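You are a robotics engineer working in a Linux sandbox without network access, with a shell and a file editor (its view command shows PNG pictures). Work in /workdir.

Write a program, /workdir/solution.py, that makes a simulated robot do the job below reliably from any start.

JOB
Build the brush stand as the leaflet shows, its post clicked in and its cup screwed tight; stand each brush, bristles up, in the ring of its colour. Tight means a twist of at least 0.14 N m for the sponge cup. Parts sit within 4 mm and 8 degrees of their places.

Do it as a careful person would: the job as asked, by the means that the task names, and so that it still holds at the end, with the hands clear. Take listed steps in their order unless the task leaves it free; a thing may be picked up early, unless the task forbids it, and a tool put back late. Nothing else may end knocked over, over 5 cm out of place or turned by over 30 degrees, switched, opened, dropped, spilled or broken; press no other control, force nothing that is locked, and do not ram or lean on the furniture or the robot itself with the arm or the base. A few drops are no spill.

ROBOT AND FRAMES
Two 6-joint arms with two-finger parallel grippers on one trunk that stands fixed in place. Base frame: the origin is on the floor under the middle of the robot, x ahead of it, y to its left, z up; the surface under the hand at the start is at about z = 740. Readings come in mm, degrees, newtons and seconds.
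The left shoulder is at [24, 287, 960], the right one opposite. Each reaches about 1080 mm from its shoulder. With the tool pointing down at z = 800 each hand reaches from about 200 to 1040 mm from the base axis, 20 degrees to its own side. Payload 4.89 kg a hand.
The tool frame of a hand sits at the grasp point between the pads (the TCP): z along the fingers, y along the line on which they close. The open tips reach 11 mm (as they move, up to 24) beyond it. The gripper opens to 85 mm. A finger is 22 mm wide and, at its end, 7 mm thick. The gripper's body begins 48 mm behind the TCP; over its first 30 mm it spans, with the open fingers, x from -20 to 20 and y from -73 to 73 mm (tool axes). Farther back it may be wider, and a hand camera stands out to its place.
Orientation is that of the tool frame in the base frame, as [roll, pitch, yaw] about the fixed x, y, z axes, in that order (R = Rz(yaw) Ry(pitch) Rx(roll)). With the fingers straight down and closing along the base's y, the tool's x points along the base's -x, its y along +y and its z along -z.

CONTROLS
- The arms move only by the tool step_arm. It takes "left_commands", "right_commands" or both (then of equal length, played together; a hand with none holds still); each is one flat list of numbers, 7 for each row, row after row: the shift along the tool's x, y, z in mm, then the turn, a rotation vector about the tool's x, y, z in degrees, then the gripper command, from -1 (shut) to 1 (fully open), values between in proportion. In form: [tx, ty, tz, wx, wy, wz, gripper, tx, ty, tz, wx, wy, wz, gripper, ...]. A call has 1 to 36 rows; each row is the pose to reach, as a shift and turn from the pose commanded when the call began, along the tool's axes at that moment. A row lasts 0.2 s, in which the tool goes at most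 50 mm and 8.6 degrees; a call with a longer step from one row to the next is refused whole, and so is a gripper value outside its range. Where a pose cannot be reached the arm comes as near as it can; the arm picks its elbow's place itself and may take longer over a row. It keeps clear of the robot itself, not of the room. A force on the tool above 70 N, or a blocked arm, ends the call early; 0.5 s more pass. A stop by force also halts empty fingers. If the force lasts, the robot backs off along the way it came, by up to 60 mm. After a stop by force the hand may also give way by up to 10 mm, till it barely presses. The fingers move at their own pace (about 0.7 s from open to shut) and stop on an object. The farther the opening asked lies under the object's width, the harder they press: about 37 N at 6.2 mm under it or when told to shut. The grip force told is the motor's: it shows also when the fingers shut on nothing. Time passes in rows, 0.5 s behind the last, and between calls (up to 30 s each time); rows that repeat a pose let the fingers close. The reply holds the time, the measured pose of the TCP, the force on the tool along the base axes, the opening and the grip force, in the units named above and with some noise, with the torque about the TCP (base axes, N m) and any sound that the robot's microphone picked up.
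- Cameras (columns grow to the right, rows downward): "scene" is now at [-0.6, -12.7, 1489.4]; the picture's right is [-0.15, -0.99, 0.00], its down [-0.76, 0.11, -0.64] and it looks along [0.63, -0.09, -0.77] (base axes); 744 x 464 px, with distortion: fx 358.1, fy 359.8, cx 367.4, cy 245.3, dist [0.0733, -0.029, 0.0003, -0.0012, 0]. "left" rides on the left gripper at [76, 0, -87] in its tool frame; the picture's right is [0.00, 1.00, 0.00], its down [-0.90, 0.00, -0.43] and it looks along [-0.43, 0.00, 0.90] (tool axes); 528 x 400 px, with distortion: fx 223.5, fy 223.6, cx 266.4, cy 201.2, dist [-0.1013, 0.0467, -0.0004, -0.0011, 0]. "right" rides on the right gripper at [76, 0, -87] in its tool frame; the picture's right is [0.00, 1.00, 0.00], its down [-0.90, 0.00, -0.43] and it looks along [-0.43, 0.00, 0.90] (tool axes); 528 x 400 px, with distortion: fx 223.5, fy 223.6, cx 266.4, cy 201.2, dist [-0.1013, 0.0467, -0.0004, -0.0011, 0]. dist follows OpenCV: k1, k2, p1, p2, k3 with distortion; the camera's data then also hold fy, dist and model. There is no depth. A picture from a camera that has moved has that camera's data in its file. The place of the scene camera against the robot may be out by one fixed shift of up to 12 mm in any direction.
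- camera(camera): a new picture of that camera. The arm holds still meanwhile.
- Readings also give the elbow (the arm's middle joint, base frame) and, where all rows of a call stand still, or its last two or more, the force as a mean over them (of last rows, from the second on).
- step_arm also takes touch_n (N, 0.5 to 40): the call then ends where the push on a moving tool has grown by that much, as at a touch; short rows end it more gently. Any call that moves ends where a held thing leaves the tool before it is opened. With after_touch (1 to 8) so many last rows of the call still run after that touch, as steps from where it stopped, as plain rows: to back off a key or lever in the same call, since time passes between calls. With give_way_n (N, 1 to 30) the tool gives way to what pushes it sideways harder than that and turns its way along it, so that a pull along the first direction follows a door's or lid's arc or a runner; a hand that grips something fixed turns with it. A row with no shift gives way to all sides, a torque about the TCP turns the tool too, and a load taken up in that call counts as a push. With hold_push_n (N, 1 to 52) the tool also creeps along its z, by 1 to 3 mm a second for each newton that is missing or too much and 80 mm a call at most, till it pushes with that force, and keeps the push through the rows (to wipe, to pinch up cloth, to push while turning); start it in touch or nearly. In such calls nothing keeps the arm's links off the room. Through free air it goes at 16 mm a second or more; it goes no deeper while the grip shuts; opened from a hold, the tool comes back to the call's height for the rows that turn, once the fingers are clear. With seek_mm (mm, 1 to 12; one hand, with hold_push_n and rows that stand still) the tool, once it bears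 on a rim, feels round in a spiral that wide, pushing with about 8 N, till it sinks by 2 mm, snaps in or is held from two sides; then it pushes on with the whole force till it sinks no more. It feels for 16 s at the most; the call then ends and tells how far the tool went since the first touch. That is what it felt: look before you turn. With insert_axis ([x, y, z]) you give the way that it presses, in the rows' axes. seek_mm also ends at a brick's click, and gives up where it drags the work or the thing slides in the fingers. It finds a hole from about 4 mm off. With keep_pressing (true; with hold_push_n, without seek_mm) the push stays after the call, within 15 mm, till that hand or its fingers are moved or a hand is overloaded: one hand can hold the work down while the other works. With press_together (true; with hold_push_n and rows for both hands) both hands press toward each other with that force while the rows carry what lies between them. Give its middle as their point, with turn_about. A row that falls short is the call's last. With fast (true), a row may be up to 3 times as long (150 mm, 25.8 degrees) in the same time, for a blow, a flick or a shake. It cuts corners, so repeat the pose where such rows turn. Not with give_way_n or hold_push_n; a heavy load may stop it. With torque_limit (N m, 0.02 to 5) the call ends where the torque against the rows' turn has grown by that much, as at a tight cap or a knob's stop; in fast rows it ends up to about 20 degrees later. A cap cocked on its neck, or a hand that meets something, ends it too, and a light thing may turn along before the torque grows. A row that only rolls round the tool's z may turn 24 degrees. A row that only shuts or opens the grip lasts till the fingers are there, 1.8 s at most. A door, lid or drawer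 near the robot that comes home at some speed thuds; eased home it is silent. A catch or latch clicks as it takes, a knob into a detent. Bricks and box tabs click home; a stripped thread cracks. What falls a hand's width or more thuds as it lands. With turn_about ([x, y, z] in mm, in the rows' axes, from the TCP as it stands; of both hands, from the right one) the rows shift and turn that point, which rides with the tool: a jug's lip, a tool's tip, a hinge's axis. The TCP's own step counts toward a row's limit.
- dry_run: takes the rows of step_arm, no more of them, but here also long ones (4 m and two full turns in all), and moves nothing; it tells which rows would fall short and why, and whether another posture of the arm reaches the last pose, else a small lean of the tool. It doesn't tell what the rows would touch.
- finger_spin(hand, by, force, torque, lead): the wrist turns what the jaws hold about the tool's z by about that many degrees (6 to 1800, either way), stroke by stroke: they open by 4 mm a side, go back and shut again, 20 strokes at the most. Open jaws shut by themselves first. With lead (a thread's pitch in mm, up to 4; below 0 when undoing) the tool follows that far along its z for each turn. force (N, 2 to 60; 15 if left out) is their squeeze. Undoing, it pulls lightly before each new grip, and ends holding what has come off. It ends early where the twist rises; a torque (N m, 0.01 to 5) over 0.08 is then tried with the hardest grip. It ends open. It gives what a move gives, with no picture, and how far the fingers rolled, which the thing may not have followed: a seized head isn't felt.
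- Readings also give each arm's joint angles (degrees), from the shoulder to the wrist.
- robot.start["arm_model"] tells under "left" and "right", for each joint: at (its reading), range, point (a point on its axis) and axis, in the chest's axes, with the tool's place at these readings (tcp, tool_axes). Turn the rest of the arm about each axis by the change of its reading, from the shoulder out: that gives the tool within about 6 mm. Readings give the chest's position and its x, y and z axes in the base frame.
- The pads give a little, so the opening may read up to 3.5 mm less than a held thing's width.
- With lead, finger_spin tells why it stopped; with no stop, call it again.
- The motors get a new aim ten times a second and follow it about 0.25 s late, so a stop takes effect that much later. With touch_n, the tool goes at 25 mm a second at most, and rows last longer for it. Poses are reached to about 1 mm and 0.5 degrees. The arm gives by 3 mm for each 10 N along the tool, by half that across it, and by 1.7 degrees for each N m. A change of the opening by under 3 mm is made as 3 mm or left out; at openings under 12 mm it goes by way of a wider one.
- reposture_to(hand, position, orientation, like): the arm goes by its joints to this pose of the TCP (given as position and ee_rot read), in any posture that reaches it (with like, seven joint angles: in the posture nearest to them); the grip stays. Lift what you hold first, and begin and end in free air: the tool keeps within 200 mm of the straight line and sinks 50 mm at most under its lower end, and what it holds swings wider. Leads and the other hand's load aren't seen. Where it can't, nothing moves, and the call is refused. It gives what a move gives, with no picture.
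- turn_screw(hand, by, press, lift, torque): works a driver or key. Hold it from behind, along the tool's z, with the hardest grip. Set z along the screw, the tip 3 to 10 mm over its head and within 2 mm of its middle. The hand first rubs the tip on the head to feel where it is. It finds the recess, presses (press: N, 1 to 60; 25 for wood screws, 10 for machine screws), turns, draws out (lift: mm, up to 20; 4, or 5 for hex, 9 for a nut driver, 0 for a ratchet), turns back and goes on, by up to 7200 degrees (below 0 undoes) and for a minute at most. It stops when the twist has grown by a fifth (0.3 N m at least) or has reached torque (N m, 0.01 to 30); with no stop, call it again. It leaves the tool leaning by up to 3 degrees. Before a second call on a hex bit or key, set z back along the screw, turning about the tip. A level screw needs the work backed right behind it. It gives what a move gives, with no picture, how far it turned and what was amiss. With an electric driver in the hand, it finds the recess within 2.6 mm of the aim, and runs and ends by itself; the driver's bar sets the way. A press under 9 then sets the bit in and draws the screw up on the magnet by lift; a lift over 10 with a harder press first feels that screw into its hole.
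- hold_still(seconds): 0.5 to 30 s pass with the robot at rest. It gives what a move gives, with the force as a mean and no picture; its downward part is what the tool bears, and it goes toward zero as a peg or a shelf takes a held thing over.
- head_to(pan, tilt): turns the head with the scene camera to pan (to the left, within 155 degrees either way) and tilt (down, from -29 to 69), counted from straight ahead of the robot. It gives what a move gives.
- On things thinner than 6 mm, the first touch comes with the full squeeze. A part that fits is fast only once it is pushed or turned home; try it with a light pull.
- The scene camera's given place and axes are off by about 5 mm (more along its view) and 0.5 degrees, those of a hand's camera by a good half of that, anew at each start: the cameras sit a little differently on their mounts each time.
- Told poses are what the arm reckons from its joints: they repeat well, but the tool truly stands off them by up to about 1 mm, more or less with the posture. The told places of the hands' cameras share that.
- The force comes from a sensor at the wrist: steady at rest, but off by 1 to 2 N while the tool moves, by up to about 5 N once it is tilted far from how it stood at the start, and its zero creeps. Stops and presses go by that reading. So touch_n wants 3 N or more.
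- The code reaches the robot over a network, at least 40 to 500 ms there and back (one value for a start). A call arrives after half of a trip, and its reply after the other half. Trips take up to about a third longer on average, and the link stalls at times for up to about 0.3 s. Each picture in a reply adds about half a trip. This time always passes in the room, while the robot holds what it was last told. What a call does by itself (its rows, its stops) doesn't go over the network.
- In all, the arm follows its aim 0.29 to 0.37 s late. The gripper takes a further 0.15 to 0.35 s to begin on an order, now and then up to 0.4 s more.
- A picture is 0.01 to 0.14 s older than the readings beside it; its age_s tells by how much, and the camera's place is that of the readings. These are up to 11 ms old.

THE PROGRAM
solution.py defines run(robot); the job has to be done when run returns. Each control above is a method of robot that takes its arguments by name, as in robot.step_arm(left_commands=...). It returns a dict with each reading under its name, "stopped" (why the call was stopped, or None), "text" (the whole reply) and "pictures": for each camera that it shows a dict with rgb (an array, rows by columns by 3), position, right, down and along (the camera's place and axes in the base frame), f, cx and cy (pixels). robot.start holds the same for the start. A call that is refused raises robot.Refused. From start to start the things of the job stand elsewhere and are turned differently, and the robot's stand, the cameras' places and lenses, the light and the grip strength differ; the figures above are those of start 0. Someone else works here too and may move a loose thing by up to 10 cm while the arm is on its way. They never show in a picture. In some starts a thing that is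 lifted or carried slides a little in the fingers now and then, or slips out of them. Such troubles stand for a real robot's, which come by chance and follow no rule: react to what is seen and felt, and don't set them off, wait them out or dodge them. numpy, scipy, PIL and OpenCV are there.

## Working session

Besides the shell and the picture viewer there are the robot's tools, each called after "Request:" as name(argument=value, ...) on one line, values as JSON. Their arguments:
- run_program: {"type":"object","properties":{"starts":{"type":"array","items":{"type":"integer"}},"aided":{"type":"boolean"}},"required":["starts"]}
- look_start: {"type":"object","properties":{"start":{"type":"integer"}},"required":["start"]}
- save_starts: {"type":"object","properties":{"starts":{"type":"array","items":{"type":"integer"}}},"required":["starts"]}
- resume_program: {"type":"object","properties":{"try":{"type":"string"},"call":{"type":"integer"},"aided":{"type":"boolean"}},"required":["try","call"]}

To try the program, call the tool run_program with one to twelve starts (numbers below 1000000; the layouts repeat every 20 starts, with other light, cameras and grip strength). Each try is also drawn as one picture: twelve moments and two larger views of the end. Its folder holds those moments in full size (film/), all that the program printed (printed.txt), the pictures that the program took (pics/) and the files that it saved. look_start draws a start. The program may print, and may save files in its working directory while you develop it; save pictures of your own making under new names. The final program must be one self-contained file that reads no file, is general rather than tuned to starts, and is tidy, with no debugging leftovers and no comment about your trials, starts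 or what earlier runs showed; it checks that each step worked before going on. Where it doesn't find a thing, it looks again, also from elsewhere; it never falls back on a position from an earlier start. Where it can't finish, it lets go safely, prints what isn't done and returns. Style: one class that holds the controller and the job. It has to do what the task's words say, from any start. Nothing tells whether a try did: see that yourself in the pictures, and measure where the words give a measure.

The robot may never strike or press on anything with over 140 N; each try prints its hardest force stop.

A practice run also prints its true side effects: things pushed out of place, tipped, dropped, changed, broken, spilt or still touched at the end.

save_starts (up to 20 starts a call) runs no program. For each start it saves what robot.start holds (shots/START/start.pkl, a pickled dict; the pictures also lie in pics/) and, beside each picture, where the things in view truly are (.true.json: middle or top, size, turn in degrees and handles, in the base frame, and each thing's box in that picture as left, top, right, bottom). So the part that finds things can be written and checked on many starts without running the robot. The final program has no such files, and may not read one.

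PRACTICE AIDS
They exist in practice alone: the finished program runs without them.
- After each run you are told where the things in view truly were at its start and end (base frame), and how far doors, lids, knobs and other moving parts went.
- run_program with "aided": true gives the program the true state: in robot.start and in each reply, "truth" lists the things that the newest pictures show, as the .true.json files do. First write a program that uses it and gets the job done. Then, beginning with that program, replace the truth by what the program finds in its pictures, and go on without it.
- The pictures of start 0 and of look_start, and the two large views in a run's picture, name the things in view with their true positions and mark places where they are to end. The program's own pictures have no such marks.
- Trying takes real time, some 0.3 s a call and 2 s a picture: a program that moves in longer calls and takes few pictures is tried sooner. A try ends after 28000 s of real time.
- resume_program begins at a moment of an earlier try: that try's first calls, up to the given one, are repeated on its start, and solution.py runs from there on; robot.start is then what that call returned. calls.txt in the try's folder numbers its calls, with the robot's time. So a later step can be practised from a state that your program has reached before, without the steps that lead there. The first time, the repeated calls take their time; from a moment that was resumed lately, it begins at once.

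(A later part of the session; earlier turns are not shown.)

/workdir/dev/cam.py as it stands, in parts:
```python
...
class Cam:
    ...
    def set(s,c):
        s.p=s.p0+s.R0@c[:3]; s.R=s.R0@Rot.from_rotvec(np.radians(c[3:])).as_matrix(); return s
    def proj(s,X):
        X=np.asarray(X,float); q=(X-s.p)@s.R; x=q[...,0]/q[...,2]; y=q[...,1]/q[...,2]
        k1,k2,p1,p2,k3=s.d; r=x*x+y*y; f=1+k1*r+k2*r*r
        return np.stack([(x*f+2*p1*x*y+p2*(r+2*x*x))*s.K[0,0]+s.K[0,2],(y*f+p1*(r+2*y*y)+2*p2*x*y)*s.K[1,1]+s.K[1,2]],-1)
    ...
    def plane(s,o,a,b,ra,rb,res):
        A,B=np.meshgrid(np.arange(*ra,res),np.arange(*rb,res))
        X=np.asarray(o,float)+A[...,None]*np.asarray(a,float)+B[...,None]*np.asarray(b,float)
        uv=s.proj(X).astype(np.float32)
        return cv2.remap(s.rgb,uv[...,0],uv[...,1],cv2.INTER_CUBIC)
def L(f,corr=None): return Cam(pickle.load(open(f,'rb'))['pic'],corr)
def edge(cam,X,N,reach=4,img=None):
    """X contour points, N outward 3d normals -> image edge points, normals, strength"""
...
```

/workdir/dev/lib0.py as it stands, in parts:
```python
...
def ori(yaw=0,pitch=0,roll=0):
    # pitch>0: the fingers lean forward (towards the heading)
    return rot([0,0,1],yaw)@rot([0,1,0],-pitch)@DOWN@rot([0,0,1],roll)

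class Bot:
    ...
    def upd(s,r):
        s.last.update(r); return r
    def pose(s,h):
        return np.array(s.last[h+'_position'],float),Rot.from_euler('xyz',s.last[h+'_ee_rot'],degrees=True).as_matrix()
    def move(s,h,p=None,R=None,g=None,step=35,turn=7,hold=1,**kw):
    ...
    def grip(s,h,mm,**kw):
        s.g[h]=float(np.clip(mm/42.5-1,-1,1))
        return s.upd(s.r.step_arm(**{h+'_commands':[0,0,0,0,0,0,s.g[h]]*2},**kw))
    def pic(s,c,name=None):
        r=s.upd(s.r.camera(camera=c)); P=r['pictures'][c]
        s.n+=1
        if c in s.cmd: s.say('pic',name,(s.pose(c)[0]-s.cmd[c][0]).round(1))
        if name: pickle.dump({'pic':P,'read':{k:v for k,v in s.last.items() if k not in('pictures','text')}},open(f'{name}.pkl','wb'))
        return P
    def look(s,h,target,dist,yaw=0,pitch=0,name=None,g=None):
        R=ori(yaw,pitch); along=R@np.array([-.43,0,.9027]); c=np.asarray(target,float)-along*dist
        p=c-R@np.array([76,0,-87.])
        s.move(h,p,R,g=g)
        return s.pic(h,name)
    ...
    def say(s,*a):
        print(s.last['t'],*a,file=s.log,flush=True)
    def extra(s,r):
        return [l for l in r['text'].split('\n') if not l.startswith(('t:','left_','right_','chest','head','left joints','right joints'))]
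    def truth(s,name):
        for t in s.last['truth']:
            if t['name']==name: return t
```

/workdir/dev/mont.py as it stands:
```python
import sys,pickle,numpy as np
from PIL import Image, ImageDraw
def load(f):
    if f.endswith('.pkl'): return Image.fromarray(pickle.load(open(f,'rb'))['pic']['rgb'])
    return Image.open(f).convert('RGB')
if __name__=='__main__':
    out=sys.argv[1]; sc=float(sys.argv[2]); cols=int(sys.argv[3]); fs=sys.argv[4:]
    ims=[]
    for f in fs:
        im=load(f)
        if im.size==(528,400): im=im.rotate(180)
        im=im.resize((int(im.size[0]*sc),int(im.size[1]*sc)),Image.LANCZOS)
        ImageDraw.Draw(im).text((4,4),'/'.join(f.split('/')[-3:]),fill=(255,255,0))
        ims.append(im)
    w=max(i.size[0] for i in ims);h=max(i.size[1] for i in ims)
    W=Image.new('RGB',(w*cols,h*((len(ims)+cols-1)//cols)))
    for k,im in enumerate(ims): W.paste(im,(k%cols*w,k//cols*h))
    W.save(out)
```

View /workdir/pics/a.png

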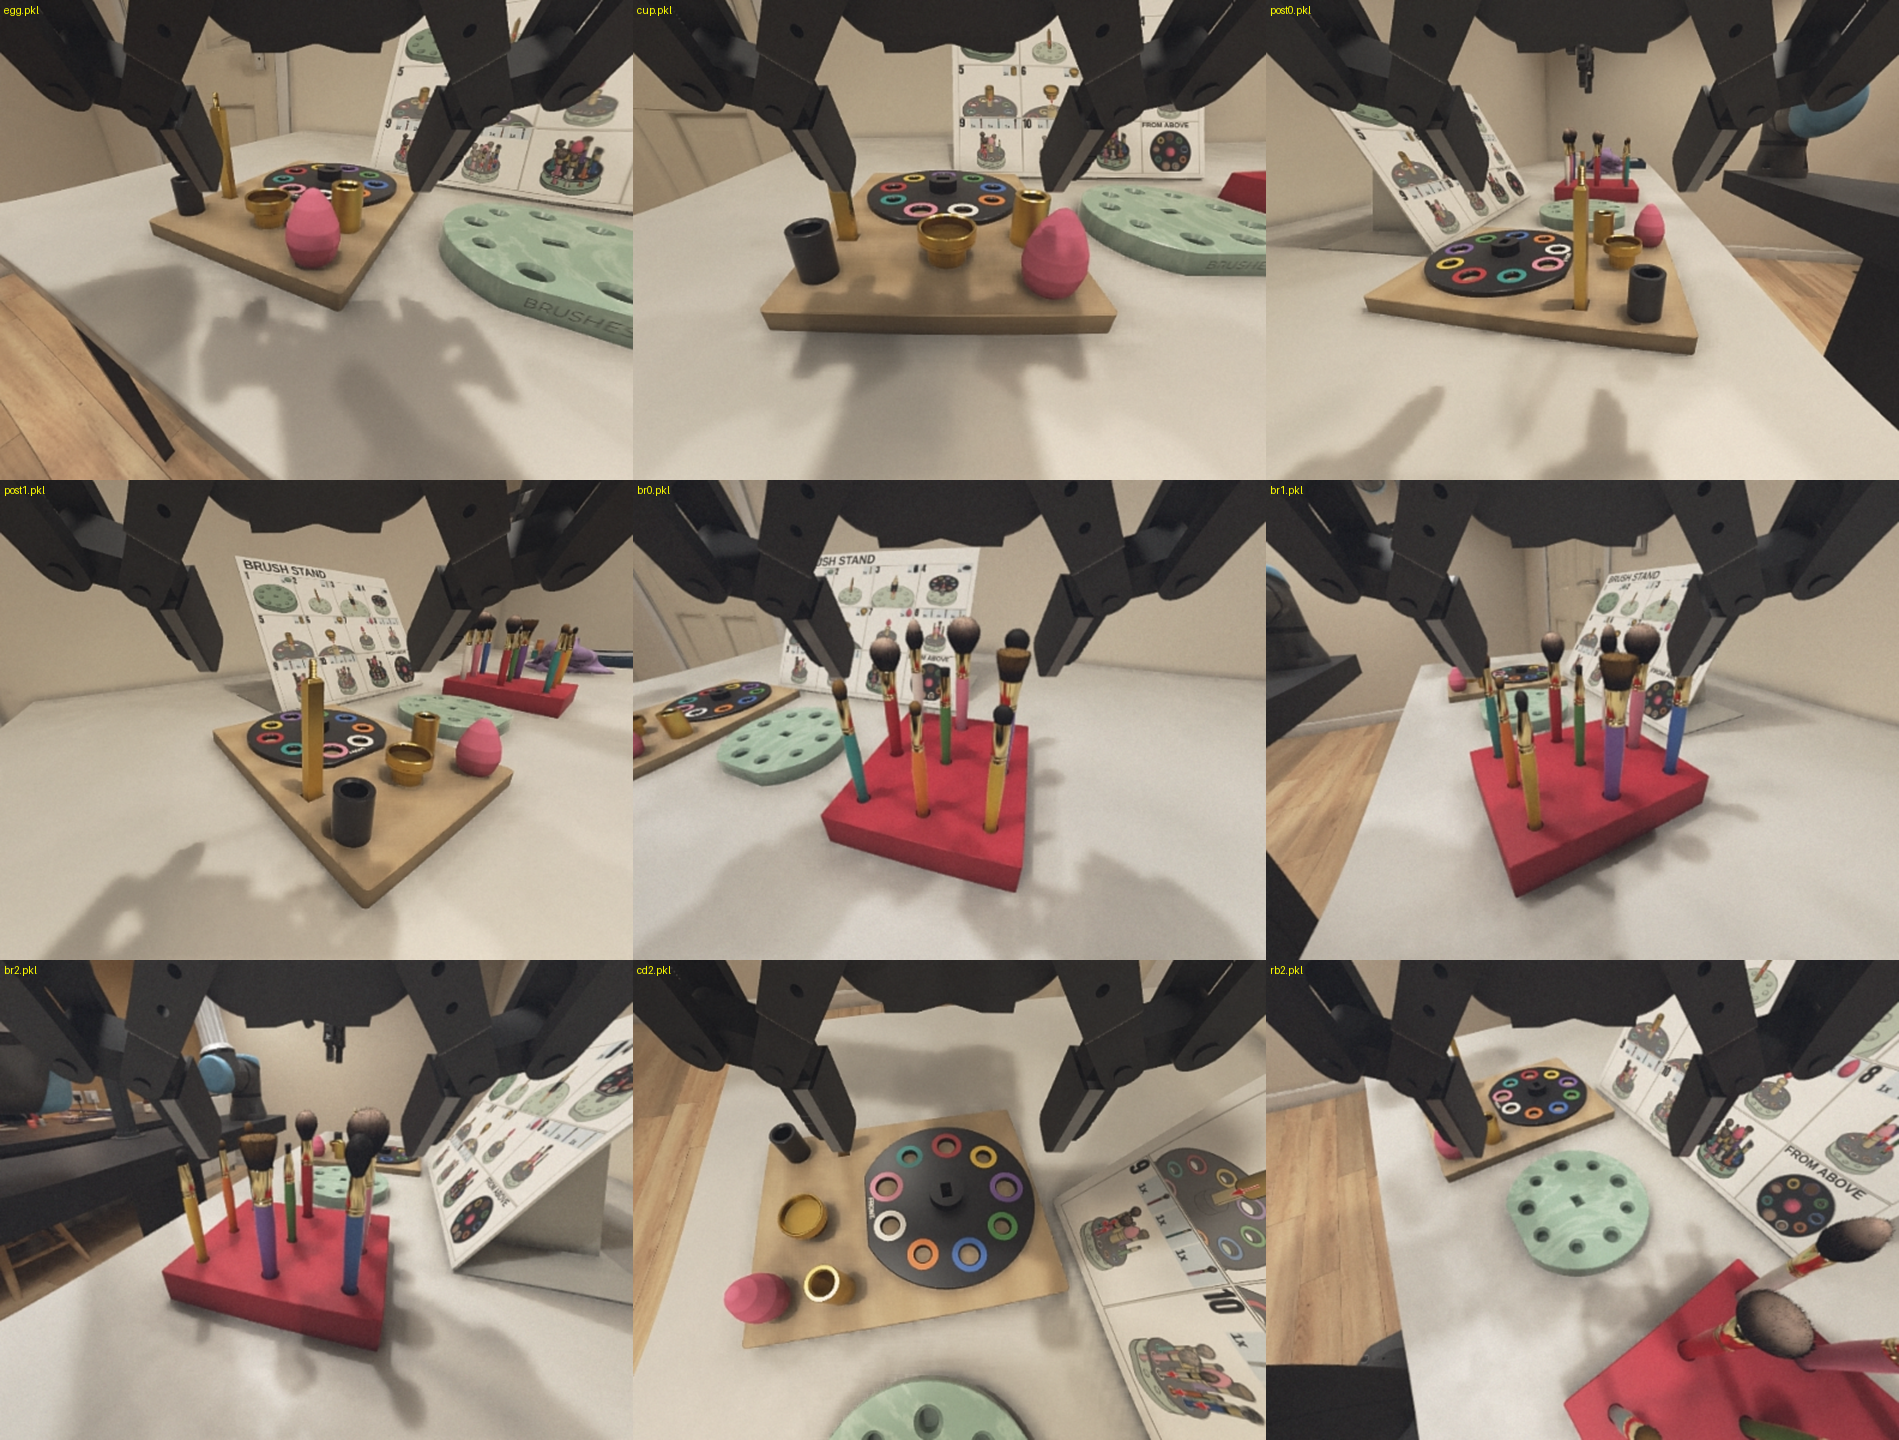

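```bash
cd /workdir && cat > dev/m2.py <<'EOF'
import sys; sys.path.insert(0,'dev')
from cam import *
from scipy.optimize import least_squares
np.set_printoptions(precision=2,suppress=True,linewidth=170)
D='runs/004_start0/'
cd=[L(D+f'cd{i}.pkl') for i in range(6)]; cb=[L(D+f'cb{i}.pkl') for i in range(4)]; rb=[L(D+f'rb{i}.pkl') for i in range(4)]
a=np.radians(np.arange(0,360,15)); U=np.stack([np.cos(a),np.sin(a),0*a],1)
def circ(pose,R,rs):
    an=np.radians(pose[3]+40*np.arange(9))
    C=pose[:3]+R*np.stack([np.cos(an),np.sin(an),0*an],1)
    return (C[:,None]+rs[:,None,None]*U).reshape(-1,3),np.tile(U,(9,1))
x=np.r_[np.zeros(12),626,181,762,0,572,-52,761,0,60,[16.5,14,16,14,16.5,15,14,15.5,14],[11,9,10.5,9,11,10,9,10,9]]
def items(x):
    for c in cd: yield c.set(x[:6]),*circ(x[12:16],x[20],x[21:30])
    for c in cb: yield c.set(x[:6]),*circ(x[16:20],x[20],x[30:39])
    for c in rb: yield c.set(x[6:12]),*circ(x[16:20],x[20],x[30:39])
for reach in [4,4,3,3,2,2,2]:
    E=[edge(c,X,N,reach) for c,X,N in items(x)]
    f=lambda x:np.concatenate([((c.proj(X)-e)*n).sum(1)*(g>8) for (c,X,N),(e,n,g) in zip(items(x),E)]+[x[:12]*.05])
    r=least_squares(f,x,loss='cauchy',f_scale=.3); x=r.x
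print(x[:6],x[6:12],x[12:16],x[16:20],x[20],x[21:30],x[30:39],sep='\n')
print([round(float(np.median(abs(v))),2) for v in r.fun[:-12].reshape(14,-1)])
J=r.jac; print(np.sqrt(np.diag(np.linalg.inv(J.T@J)))[:21]*.2)
np.save('dev/cal0.npy',x)
EOF
python3 dev/m2.py
```

```text
[ 2.59 -1.42  0.95 -0.03 -0.3   0.66]
[ 2.24  5.3  -3.37  0.55 -0.45  0.98]
[625.58 182.31 763.24  -0.96]
[571.76 -50.54 762.99  -0.91]
60.11853506860672
[16.49 13.86 15.72 13.76 16.47 14.92 13.79 15.4  13.78]
[11.14  8.95 10.54  8.89 11.11  9.8   8.93 10.25  8.93]
[0.17, 0.09, 0.11, 0.1, 0.08, 0.16, 0.12, 0.13, 0.32, 0.15, 0.12, 0.33, 0.24, 0.36]
[0.12 0.12 0.57 0.03 0.03 0.06 0.36 0.38 0.75 0.07 0.06 0.07 0.01 0.01 0.05 0.07 0.02 0.02 0.04 0.07 0.14]
```

```bash
cd /workdir && cat >> dev/m2.py <<'EOF'
x[12:16]=[626,183,763,0]; x[16:20]=[572,-50,763,0]; x[20]=60
for k,(c,X,N) in enumerate(items(x)):
    y=np.zeros(6)
    for reach in [4,4,3,2,2]:
        e,n,g=edge(c.set(y),X,N,reach)
        r=least_squares(lambda y:((c.set(y).proj(X)-e)*n).sum(1)*(g>8),y,loss='cauchy',f_scale=.3); y=r.x
    print(k,y,c.R0@y[:3],c.R0@y[3:],np.median(abs(r.fun)).round(2))
EOF
python3 dev/m2.py | tail -14
```

```text
0 [ 2.27  0.02  1.78  0.13 -0.13 -0.23] [ 0.03  2.27 -1.79] [-0.13  0.14  0.23] 0.08
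1 [ 1.37  0.82  1.53  0.31 -0.11 -0.28] [-1.2   1.07 -1.52] [-0.33 -0.06  0.28] 0.08
2 [ 0.29 -0.6   1.75  0.01  0.17 -0.22] [-0.24  0.26 -1.84] [-0.    0.06  0.27] 0.09
3 [ 1.1  -1.29  1.07  0.14  0.15 -0.26] [ 0.96  0.89 -1.52] [0.14 0.   0.3 ] 0.08
4 [ 1.92 -1.3   1.51  0.1  -0.1  -0.28] [ 1.68  1.59 -1.51] [0.08 0.12 0.28] 0.08
5 [ 1.21 -0.81  1.77  0.08  0.21 -0.22] [ 0.37  1.21 -1.91] [0.04 0.08 0.3 ] 0.07
6 [ 2.02 -0.39  1.27  0.16 -0.06 -0.19] [-0.37  2.02 -1.27] [-0.06  0.16  0.19] 0.11
7 [ 2.11 -0.6   1.8   0.28 -0.17 -0.19] [ 1.98  0.93 -1.8 ] [0.24 0.22 0.19] 0.1
8 [ 0.93 -2.66  1.25 -0.1   0.15 -0.21] [ 0.67  1.58 -2.56] [-0.09 -0.02  0.26] 0.12
9 [ 1.35 -1.45  1.78 -0.11  0.21 -0.14] [ 0.25  1.34 -2.28] [ 0.05 -0.11  0.25] 0.11
10 [ 1.34  1.81 -2.7  -0.11 -0.19  0.16] [1.79 1.33 2.72] [-0.18 -0.11 -0.16] 0.11
11 [-5.12  2.22 -2.72  0.03  0.82  0.19] [5.44 1.25 2.72] [ 0.11  0.81 -0.18] 0.12
12 [-1.57  0.27 -2.57 -0.41  0.22  0.24] [ 0.72 -1.88  2.26] [ 0.52  0.07 -0.07] 0.18
13 [-1.57  1.54 -1.54 -0.3   0.44  0.25] [-0.02 -1.56  2.19] [ 0.49 -0.31  0.14] 0.14
```

```bash
cd /workdir && cat > dev/m3.py <<'EOF'
import sys; sys.path.insert(0,'dev')
from cam import *
D='runs/004_start0/'
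cl=np.array([1.6,-.7,1.6,.1,0,0.]); cr=np.array([-1,1.5,-2.3,-.2,.3,.3])
def side(f,c,xy,zr,w,res,step=10):
    cam=L(D+f+'.pkl',c); d=np.array([*xy,0])-cam.p; d[2]=0; d/=np.linalg.norm(d)
    im=cam.plane([*xy,zr[1]],np.cross(d,[0,0,1]),[0,0,-1],(-w,w),(0,zr[1]-zr[0]),res)
    for z in range(zr[0],zr[1],step):
        k=int((zr[1]-z)/res)-1; im[k,::5]=(0,255,255); cv2.putText(im,str(z),(0,k),0,.35,(0,0,255))
    for k in range(0,2*w,step): im[::5,int(k/res)]=(0,255,255)
    return im
B=dict(teal=(496,-242),orange=(500,-302),yellow=(504,-362),red=(571,-237),green=(575,-297),purple=(579,-357),white=(645,-232),pink=(650,-292),blue=(654,-352))
F=dict(teal='br0',orange='br0',yellow='br1',red='br1',green='br1',purple='br2',white='br0',pink='br0',blue='br1')
a=np.hstack([side(F[n],cr,B[n],(760,930),20,.2) for n in B])
cv2.imwrite('pics/a.png',a[...,::-1])
a=np.hstack([side('post0',cl,(525,261),(750,870),20,.125),side('post1',cl,(525,261),(750,870),20,.125),np.vstack([side('cup',cl,(495,178),(740,800),30,.125),side('egg',cl,(463,113),(750,810),30,.125)]),np.vstack([side('post0',cl,(475,265),(740,800),30,.125),side('egg',cl,(521,113),(750,810),30,.125)])])
cv2.imwrite('pics/b.png',a[...,::-1])
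EOF
python3 dev/m3.py
```

```text
(no output)
```

View /workdir/pics/a.png

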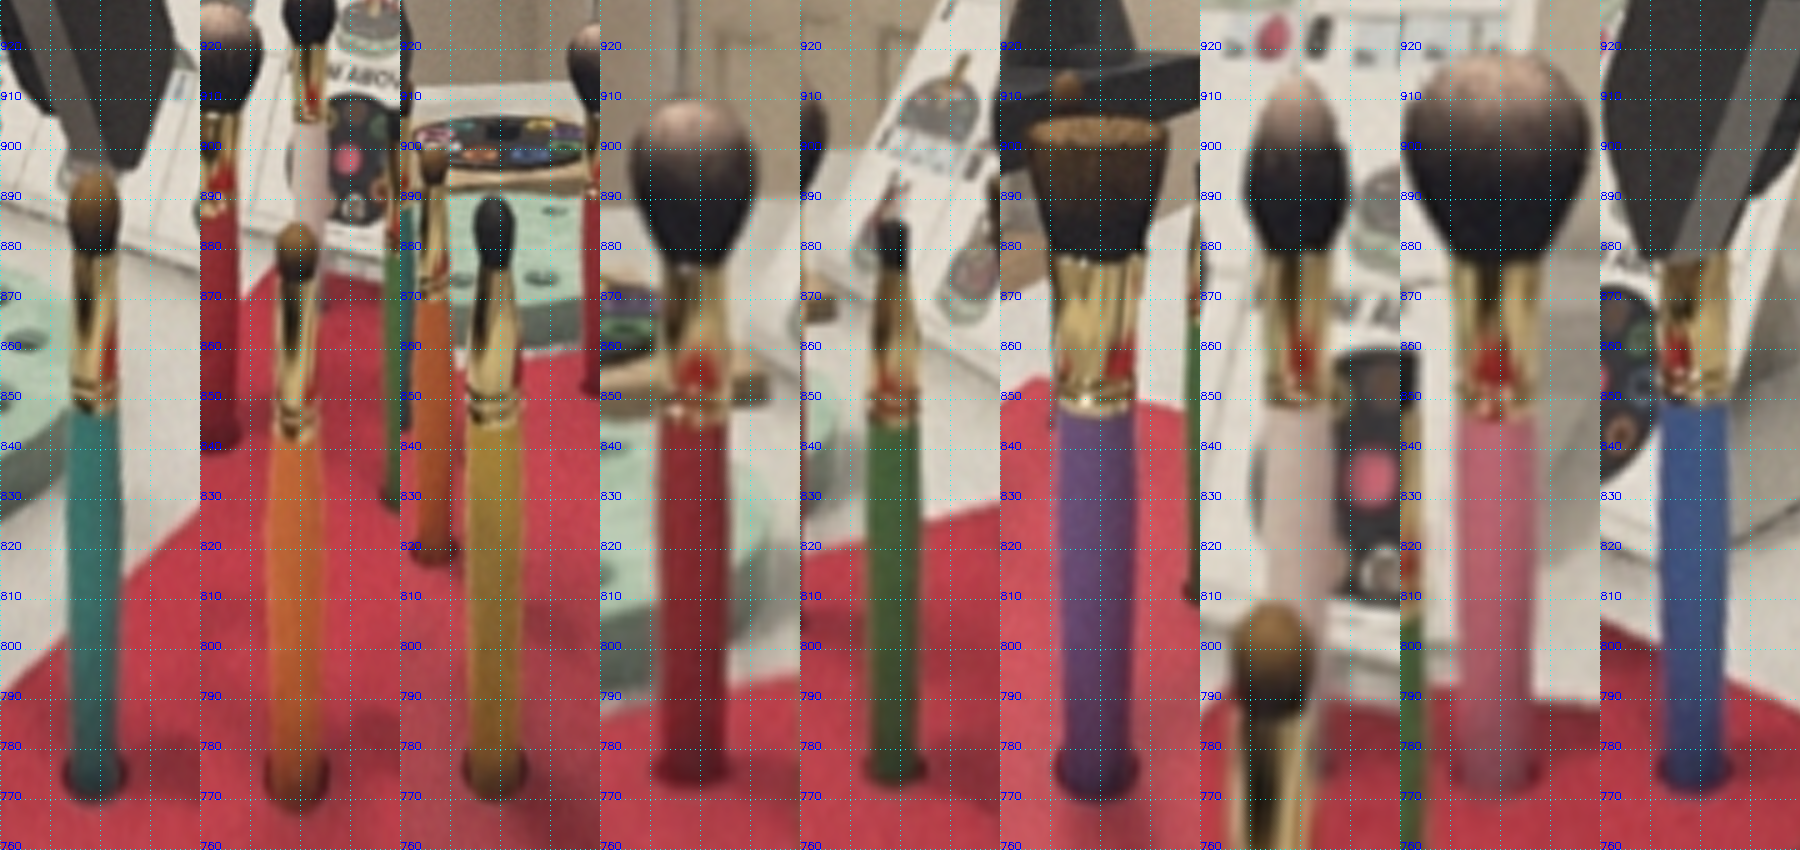

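View /workdir/pics/b.png

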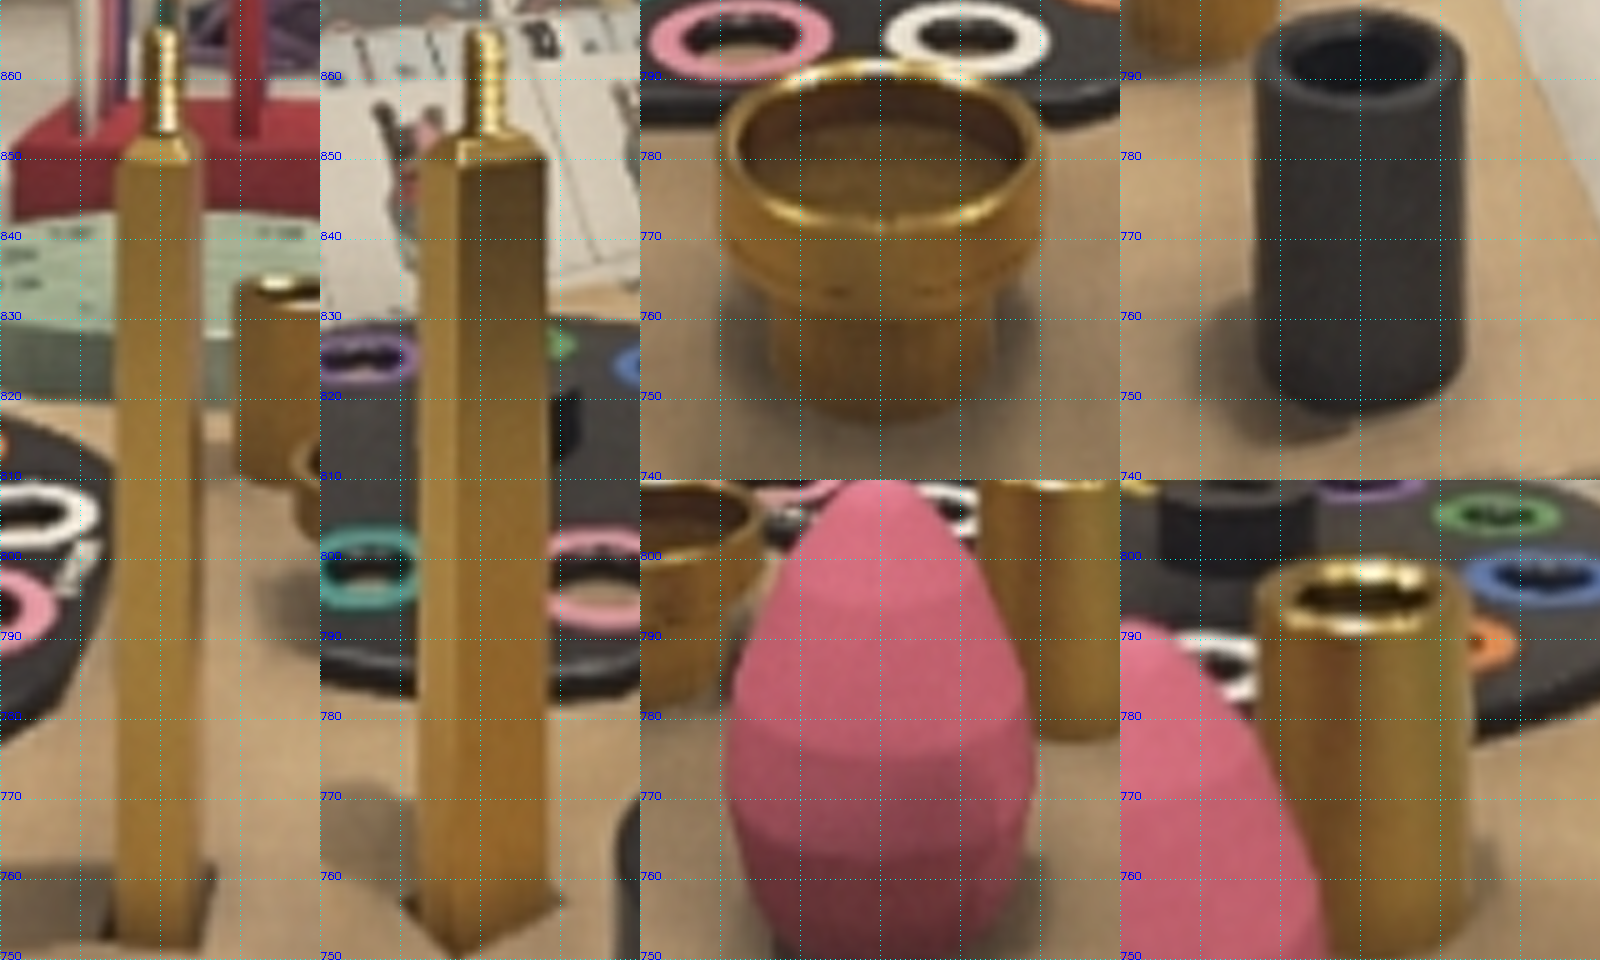

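```bash
cd /workdir
cat >> dev/lib0.py <<'EOF'
    def push(s,h,n,rows=3,**kw):
        r=s.upd(s.r.step_arm(**{h+'_commands':[0,0,0,0,0,0,s.g[h]]*rows},hold_push_n=n,**kw)); s.cmd[h]=s.pose(h); s.rep(h,'push %s %s'%(n,kw)); return r
    def rep(s,h,tag):
        r=s.last; s.say(tag,r[h+'_position'],r[h+'_ee_rot'],'F',r[h+'_contact_force'],'M',r[h+'_moment'],r[h+'_opening'],r[h+'_grasp_force'],r['stopped'],s.extra(r))
    def still(s,h,t=.5):
        s.upd(s.r.hold_still(seconds=t)); s.rep(h,'still')
    def tr(s,*names):
        for n in names:
            t=s.truth(n); s.say('TRUE',n,t and (t['centre'],t['yaw'],t['tilt'],t['foot_top_z']))
EOF
sed -i "s/        return s.upd(s.r.step_arm(\*\*{h+'_commands':\[0,0,0,0,0,0,s.g\[h\]\]\*2},\*\*kw))/        s.upd(s.r.step_arm(**{h+'_commands':[0,0,0,0,0,0,s.g[h]]*2},**kw)); s.rep(h,'grip %s'%mm)/" dev/lib0.py
cat > dev/e3.py <<'EOF'
def run(robot):
    b=Bot(robot); h='left'; C=np.array([572,-50.])
    b.look('right',[572,-50,810],330,yaw=70,pitch=30,name='r0')
    def pick(name,xy,z,op,cl,up,yaw=0):
        b.move(h,[*xy,up],ori(yaw),g=op/42.5-1); b.move(h,[*xy,z],step=20); b.pic(h,name+'0'); b.grip(h,cl); b.move(h,[*xy,up],step=20); b.still(h); b.pic(h,name+'1')
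    def leave(name,op,full,z=930):
        b.grip(h,op); b.move(h,[*C,z]); b.pic('right',name+'r'); b.pic(h,name+'3'); b.tr(full)
    pick('post',(525,261),850,40,0,930)
    b.move(h,[*C,930]); b.move(h,[*C,875]); b.pic(h,'post2'); b.pic('right','post2r')
    b.move(h,[*C,840],step=5,touch_n=5); b.push(h,10); b.push(h,20); b.push(h,30); b.push(h,40)
    p=b.pose(h)[0]; b.move(h,p+[0,0,11]); b.still(h); b.move(h,p+[0,0,14],step=1,touch_n=5); b.still(h)
    leave('post',40,'gold post')
    pick('black',(475,265),795,50,0,930)
    b.move(h,[*C,930]); b.move(h,[*C,915]); b.pic(h,'black2'); b.pic('right','black2r')
    b.move(h,[*C,790],step=5,touch_n=5); b.still(h)
    leave('black',45,'black sleeve')
    pick('disc',(626,183),785,55,0,930)
    b.move(h,[*C,930]); b.move(h,[*C,905]); b.pic(h,'disc2'); b.pic('right','disc2r')
    b.move(h,[*C,815],step=5,touch_n=5); b.still(h)
    leave('disc',50,'guide disc')
    pick('gold',(521,113),795,50,0,930)
    b.move(h,[*C,930]); b.move(h,[*C,915]); b.pic(h,'gold2')
    b.move(h,[*C,845],step=5,touch_n=5); b.still(h)
    leave('gold',45,'gold sleeve')
    pick('cup',(495,178),785,60,0,930)
    b.move(h,[*C,930]); b.move(h,[*C,905]); b.pic(h,'cup2'); b.pic('right','cup2r')
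    b.move(h,[*C,875],step=3,touch_n=4); b.still(h); b.pic('right','cup2s'); b.tr('sponge cup')
    for i in range(2):
        b.upd(robot.finger_spin(hand=h,by=1500,force=15,torque=0.2,lead=1.0)); b.rep(h,'spin'); b.cmd[h]=b.pose(h)
        b.g[h]=b.last['left_opening']/42.5-1
        b.pic('right','cup2t'); b.tr('sponge cup')
    leave('cup',60,'sponge cup')
EOF
cat dev/lib0.py dev/e3.py > solution.py
```

```text
(no output)
```

Request:
run_program(starts=[0], aided=true)

```text
start 0: the program ran to its end; ended at 254 s after 98 calls; force stops 0; side effects: none; picture: runs/005_start0/film.png
truly, at the start (base frame, mm): black sleeve middle [475.0, 265.0, 774.0], turned -143.0 degrees; guide disc middle [630.0, 183.0, 766.0], turned -90.0 degrees; gold sleeve middle [521.0, 113.0, 776.0], turned -90.0 degrees; blending egg middle [463.0, 113.0, 783.0], turned -90.0 degrees; pink powder brush middle [650.0, -292.0, 832.0], turned -86.0 degrees; teal crease brush middle [496.0, -242.0, 820.0], turned -86.0 degrees; red blush brush middle [571.0, -237.0, 828.0], turned -86.0 degrees; yellow shadow brush middle [504.0, -362.0, 818.0], turned -86.0 degrees; purple buffing brush middle [579.0, -357.0, 826.0], turned -86.0 degrees; green brow brush middle [575.0, -297.0, 816.0], turned -86.0 degrees; blue contour brush middle [654.0, -352.0, 828.0], turned -86.0 degrees; orange smudge brush middle [500.0, -302.0, 816.0], turned -86.0 degrees; white highlight brush middle [645.0, -232.0, 830.0], turned -86.0 degrees; gold post middle [525.0, 261.0, 805.0], turned -90.0 degrees; sponge cup middle [495.0, 178.0, 769.0], turned -90.0 degrees; brush block middle [574.0, -297.0, 758.0], turned -86.0 degrees
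truly, at the end (base frame, mm): guide disc middle [576.0, -50.0, 808.0], turned -90.0 degrees; gold sleeve middle [572.0, -50.0, 838.0], turned -90.0 degrees; blending egg middle [463.0, 113.0, 783.0], turned -90.0 degrees; pink powder brush middle [650.0, -292.0, 832.0], turned -86.0 degrees; teal crease brush middle [496.0, -242.0, 820.0], turned -86.0 degrees; red blush brush middle [571.0, -237.0, 828.0], turned -86.0 degrees; yellow shadow brush middle [504.0, -362.0, 818.0], turned -86.0 degrees; purple buffing brush middle [579.0, -357.0, 826.0], turned -86.0 degrees; green brow brush middle [575.0, -297.0, 816.0], turned -86.0 degrees; blue contour brush middle [654.0, -352.0, 828.0], turned -86.0 degrees; orange smudge brush middle [500.0, -302.0, 816.0], turned -86.0 degrees; white highlight brush middle [645.0, -232.0, 830.0], turned -86.0 degrees; gold post middle [572.0, -50.0, 807.0], turned -90.0 degrees; sponge cup middle [566.0, 134.0, 769.0], turned 163.0 degrees; marble foot middle [576.0, -50.0, 751.0], turned -90.0 degrees; brush block middle [574.0, -297.0, 758.0], turned -86.0 degrees
```

```bash
cd /workdir/runs/005_start0; grep -v " pic " log.txt | grep -v "930.\] err" | cut -c1-330;  python3 ../../dev/mont.py ../../pics/a.png 0.9 4 post0.pkl post1.pkl post2.pkl post2r.pkl black1.pkl black2.pkl disc1.pkl disc2.pkl disc2r.pkl gold2.pkl gold3.pkl cup0.pkl
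```

```text
3.2 move right [ 516.4 -202.7  959.7] err [0.1 0.2 0.2] [-0.19  0.07 -0.1 ] F [1.0, 0.7, 0.6] M [-0.12, 0.16, -0.04] 85.1 0.0 None []
7.6 move left [525. 261. 850.] err [ 0.2  0.2 -0.2] [0. 0. 0.] F [-0.3, -0.3, 0.2] M [0.03, -0.05, 0.02] 40.3 0.2 None []
9.9 grip 0 [525.2, 261.2, 849.9] [180.0, 0.0, -180.0] F [-0.3, -0.3, 0.0] M [0.03, -0.06, 0.02] 13.9 36.8 None []
13.0 still [525.2, 261.3, 930.1] [180.0, 0.0, -180.0] F [-0.4, 0.2, -1.0] M [-0.03, -0.05, -0.01] 13.9 36.9 None []
17.8 move left [572. -50. 875.] err [-0.1 -0.1  0.2] [0. 0. 0.] F [-0.3, 0.0, -0.1] M [-0.02, -0.04, 0.01] 13.9 36.4 None []
20.8 move left [572. -50. 840.] err [-0.1 -0.1 13.1] [0. 0. 0.] F [-0.2, 0.1, 0.8] M [-0.02, -0.07, 0.01] 13.9 36.9 stopped in row 7 (left hand): the force on the tool changed by as much as was asked; the commanded pose now lies on the row's line, as far along as the tool got ["stopped in row 7 (left hand): the force on the tool
22.3 push 10 {} [572.3, -50.4, 853.0] [179.9, -0.1, -180.0] F [-1.5, 0.9, 9.2] M [0.1, 0.07, 0.01] 13.9 36.7 None []
23.8 push 20 {} [572.2, -50.2, 851.9] [179.9, 0.0, -180.0] F [-1.8, 3.3, 17.5] M [0.13, 0.11, 0.01] 13.9 36.5 None ['heard: snap']
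25.3 push 30 {} [572.3, -50.1, 851.9] [180.0, 0.0, -180.0] F [-6.2, 4.8, 30.2] M [0.16, 0.22, 0.01] 13.9 36.4 None []
26.8 push 40 {} [572.7, -50.1, 849.3] [180.0, 0.4, 180.0] F [-5.3, 5.2, 34.0] M [0.15, 0.07, 0.0] 13.9 36.4 None []
28.1 move left [572.7 -50.1 860.3] err [  0.    0.1 -11. ] [0. 0. 0.] F [-0.9, 1.7, 12.3] M [0.02, -0.14, 0.0] 13.9 37.2 None []
29.4 still [572.7, -50.0, 849.3] [180.0, 0.4, -179.9] F [-0.7, 1.5, 12.6] M [0.04, -0.12, 0.02] 13.9 36.8 None []
32.1 move left [572.7 -50.1 863.3] err [ -0.1   0.2 -13.9] [-0.1 -0.  -0. ] F [0.4, -0.1, -0.3] M [-0.03, -0.09, 0.01] 13.9 36.9 stopped in row 10 (left hand): the force on the tool changed by as much as was asked; the commanded pose now lies on the row's line, as far along as the tool got ["stopped in row 10 (left hand): the fo
33.4 still [572.6, -49.9, 849.4] [-179.9, 0.3, 180.0] F [2.7, -0.5, -0.8] M [-0.07, -0.27, 0.0] 13.9 36.8 None []
35.1 grip 40 [571.7, -49.9, 849.2] [-180.0, -0.2, -180.0] F [0.2, 0.1, 0.3] M [-0.01, 0.02, 0.0] 39.6 0.1 None []
36.8 TRUE gold post ([572.0, -50.0, 807.0], -90.0, 0, [746.0, 868.0])
43.2 move left [475. 265. 795.] err [-0.5 -0.3  0.8] [ 0.1  0.4 -0. ] F [-0.5, -0.2, 0.5] M [0.0, -0.08, 0.01] 49.5 0.1 None []
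45.5 grip 0 [474.5, 264.7, 796.0] [179.8, -0.4, -180.0] F [-0.4, -0.3, 0.4] M [0.02, -0.04, 0.01] 26.7 36.9 None []
49.3 still [475.0, 264.5, 930.9] [179.9, -0.4, -180.0] F [-0.3, -0.6, -0.3] M [0.07, -0.06, 0.0] 26.7 36.3 None []
54.1 move left [572. -50. 915.] err [-0.3 -0.3  0. ] [ 0.1  0.4 -0. ] F [0.3, -0.2, -0.4] M [0.01, 0.04, 0.01] 26.7 37.0 None []
60.0 move left [572. -50. 790.] err [-0.2 -0.6 29.3] [ 0.1  0.4 -0. ] F [0.0, 0.0, 0.8] M [0.01, 0.0, 0.01] 26.7 36.9 stopped in row 21 (left hand): the force on the tool changed by as much as was asked; the commanded pose now lies on the row's line, as far along as the tool got ["stopped in row 21 (left hand): the force on the 
61.3 still [571.8, -50.6, 819.3] [179.9, -0.4, -180.0] F [0.1, -0.2, 0.5] M [0.03, 0.02, 0.0] 26.7 36.9 None []
63.2 grip 45 [571.8, -50.6, 819.3] [179.9, -0.4, -180.0] F [0.2, -0.1, 0.3] M [0.01, 0.02, 0.0] 45.5 0.1 None []
65.1 TRUE black sleeve ([572.0, -50.0, 780.0], -137.0, 0, [762.0, 798.0])
71.2 move left [626. 183. 785.] err [-0.5  0.2  0.4] [-0.2 -0.1 -0.1] F [0.0, 0.0, 0.8] M [-0.01, -0.01, 0.03] 55.4 0.0 None []
73.5 grip 0 [625.5, 183.2, 785.7] [-179.8, 0.1, 179.9] F [0.0, -0.3, 1.2] M [0.08, 0.06, 0.04] 32.0 37.1 None []
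77.5 still [625.7, 183.4, 929.9] [-179.8, 0.1, 179.9] F [-0.4, -0.3, -2.0] M [0.02, -0.07, 0.0] 32.0 36.8 None []
81.7 move left [572. -50. 905.] err [-0.3  0.5 -0.3] [ 0.  -0.1  0. ] F [-0.2, -0.3, -1.2] M [0.03, -0.04, 0.0] 32.0 37.2 None []
86.8 move left [572. -50. 815.] err [-0.3  0.2 12.8] [ 0.  -0.1  0. ] F [0.2, -0.3, -1.1] M [0.01, 0.03, 0.01] 32.0 36.5 stopped in row 17 (left hand): the force on the tool changed by as much as was asked; the commanded pose now lies on the row's line, as far along as the tool got ["stopped in row 17 (left hand): the force on t
88.2 still [571.7, -49.8, 827.8] [180.0, 0.1, -180.0] F [0.1, -0.3, -0.9] M [0.02, -0.01, 0.01] 32.0 36.9 None []
90.0 grip 50 [571.7, -49.8, 827.8] [180.0, 0.1, -180.0] F [0.1, -0.1, -0.1] M [0.01, 0.0, 0.01] 50.2 0.1 None []
91.7 TRUE guide disc ([576.0, -50.0, 808.0], -90.0, 0, [798.0, 818.0])
97.1 move left [521. 113. 795.] err [-0.2  0.  -0.1] [ 0.  -0.1  0. ] F [0.0, 0.1, 0.1] M [-0.03, -0.01, 0.0] 50.2 0.1 None []
99.4 grip 0 [520.8, 113.0, 795.0] [180.0, 0.1, -180.0] F [-0.1, 0.1, 0.1] M [-0.03, -0.01, 0.01] 26.7 36.5 None []
103.2 still [520.8, 113.2, 929.8] [180.0, 0.1, -180.0] F [-0.3, 0.1, -1.0] M [-0.02, -0.06, 0.0] 26.7 36.7 None []
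107.0 move left [572. -50. 915.] err [-0.2  0.2  0.2] [ 0.  -0.1  0. ] F [0.0, 0.1, -0.4] M [-0.01, -0.01, 0.01] 26.7 37.0 None []
111.0 move left [572. -50. 845.] err [-0.2 -0.3 12.2] [ 0.  -0.2  0. ] F [-0.2, 0.5, 1.7] M [-0.1, -0.01, 0.02] 26.7 36.7 stopped in row 14 (left hand): the force on the tool changed by as much as was asked; the commanded pose now lies on the row's line, as far along as the tool got ["stopped in row 14 (left hand): the force on 
112.3 still [571.8, -50.3, 857.2] [180.0, 0.1, -180.0] F [0.0, 0.2, 0.6] M [-0.03, -0.02, 0.02] 26.7 37.0 None []
114.0 grip 45 [571.8, -50.3, 857.2] [180.0, 0.1, -180.0] F [0.1, 0.4, 0.5] M [-0.05, 0.02, 0.01] 44.9 0.1 None []
115.7 TRUE gold sleeve ([572.0, -50.0, 838.0], -90.0, 0, [818.0, 858.0])
121.7 move left [495. 178. 785.] err [-0.4  0.3 -0.3] [ 0.2  0.1 -0.1] F [0.3, -0.2, 0.4] M [0.03, 0.02, 0.02] 59.7 0.0 None []
124.2 grip 0 [494.8, 178.3, 784.8] [179.8, -0.1, 179.9] F [0.2, 0.0, 0.4] M [0.0, 0.0, 0.01] 0.0 29.8 None []
128.2 still [495.3, 178.0, 929.9] [179.8, -0.1, 179.9] F [-0.2, -0.1, -0.4] M [0.01, -0.03, -0.01] 0.0 29.8 None []
132.4 move left [572. -50. 905.] err [ 0.2  0.6 -0.4] [-0.1  0.3 -0.1] F [-0.6, 0.2, 0.1] M [-0.02, -0.1, 0.01] 0.0 29.5 None []
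135.4 move left [572. -50. 875.] err [ 0.3  0.3 16.3] [-0.1  0.3 -0.1] F [-0.3, 0.2, 1.7] M [0.01, -0.04, 0.03] 0.0 27.0 stopped in row 7 (left hand): the force on the tool changed by as much as was asked; the commanded pose now lies on the row's line, as far along as the tool got ["stopped in row 7 (left hand): the force on the
136.7 still [572.3, -49.7, 891.4] [-179.9, -0.3, 179.9] F [-0.1, 0.2, 0.6] M [0.0, -0.03, 0.03] 0.0 26.8 None []
136.7 TRUE sponge cup ([566.0, 134.0, 769.0], 163.0, 0, [756.0, 783.0])
177.1 spin [571.9, -49.7, 888.1] [-179.7, -0.5, 151.0] F [0.0, 0.0, -0.2] M [-0.01, -0.02, 0.01] 12.9 0.1 it turns too hard, or the strokes slip, at about 0.10 N m ['fingers rolled: 189.0', 'strokes: 5', 'stopped: it turns too hard, or the strokes slip, at about 0.10 N m']
177.1 TRUE sponge cup ([566.0, 134.0, 769.0], 163.0, 0, [756.0, 783.0])
249.3 spin [572.1, -50.5, 888.4] [-179.5, 0.4, 38.9] F [-0.3, -0.5, -0.1] M [0.07, -0.07, 0.01] 12.9 0.0 None ['fingers rolled: 652.0', 'strokes: 10']
249.3 TRUE sponge cup ([566.0, 134.0, 769.0], 163.0, 0, [756.0, 783.0])
251.6 grip 60 [572.1, -50.5, 888.4] [-179.5, 0.4, 38.9] F [-0.3, -0.4, -0.2] M [0.05, -0.06, 0.01] 59.7 0.1 None []
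253.1 TRUE sponge cup ([566.0, 134.0, 769.0], 163.0, 0, [756.0, 783.0])
```

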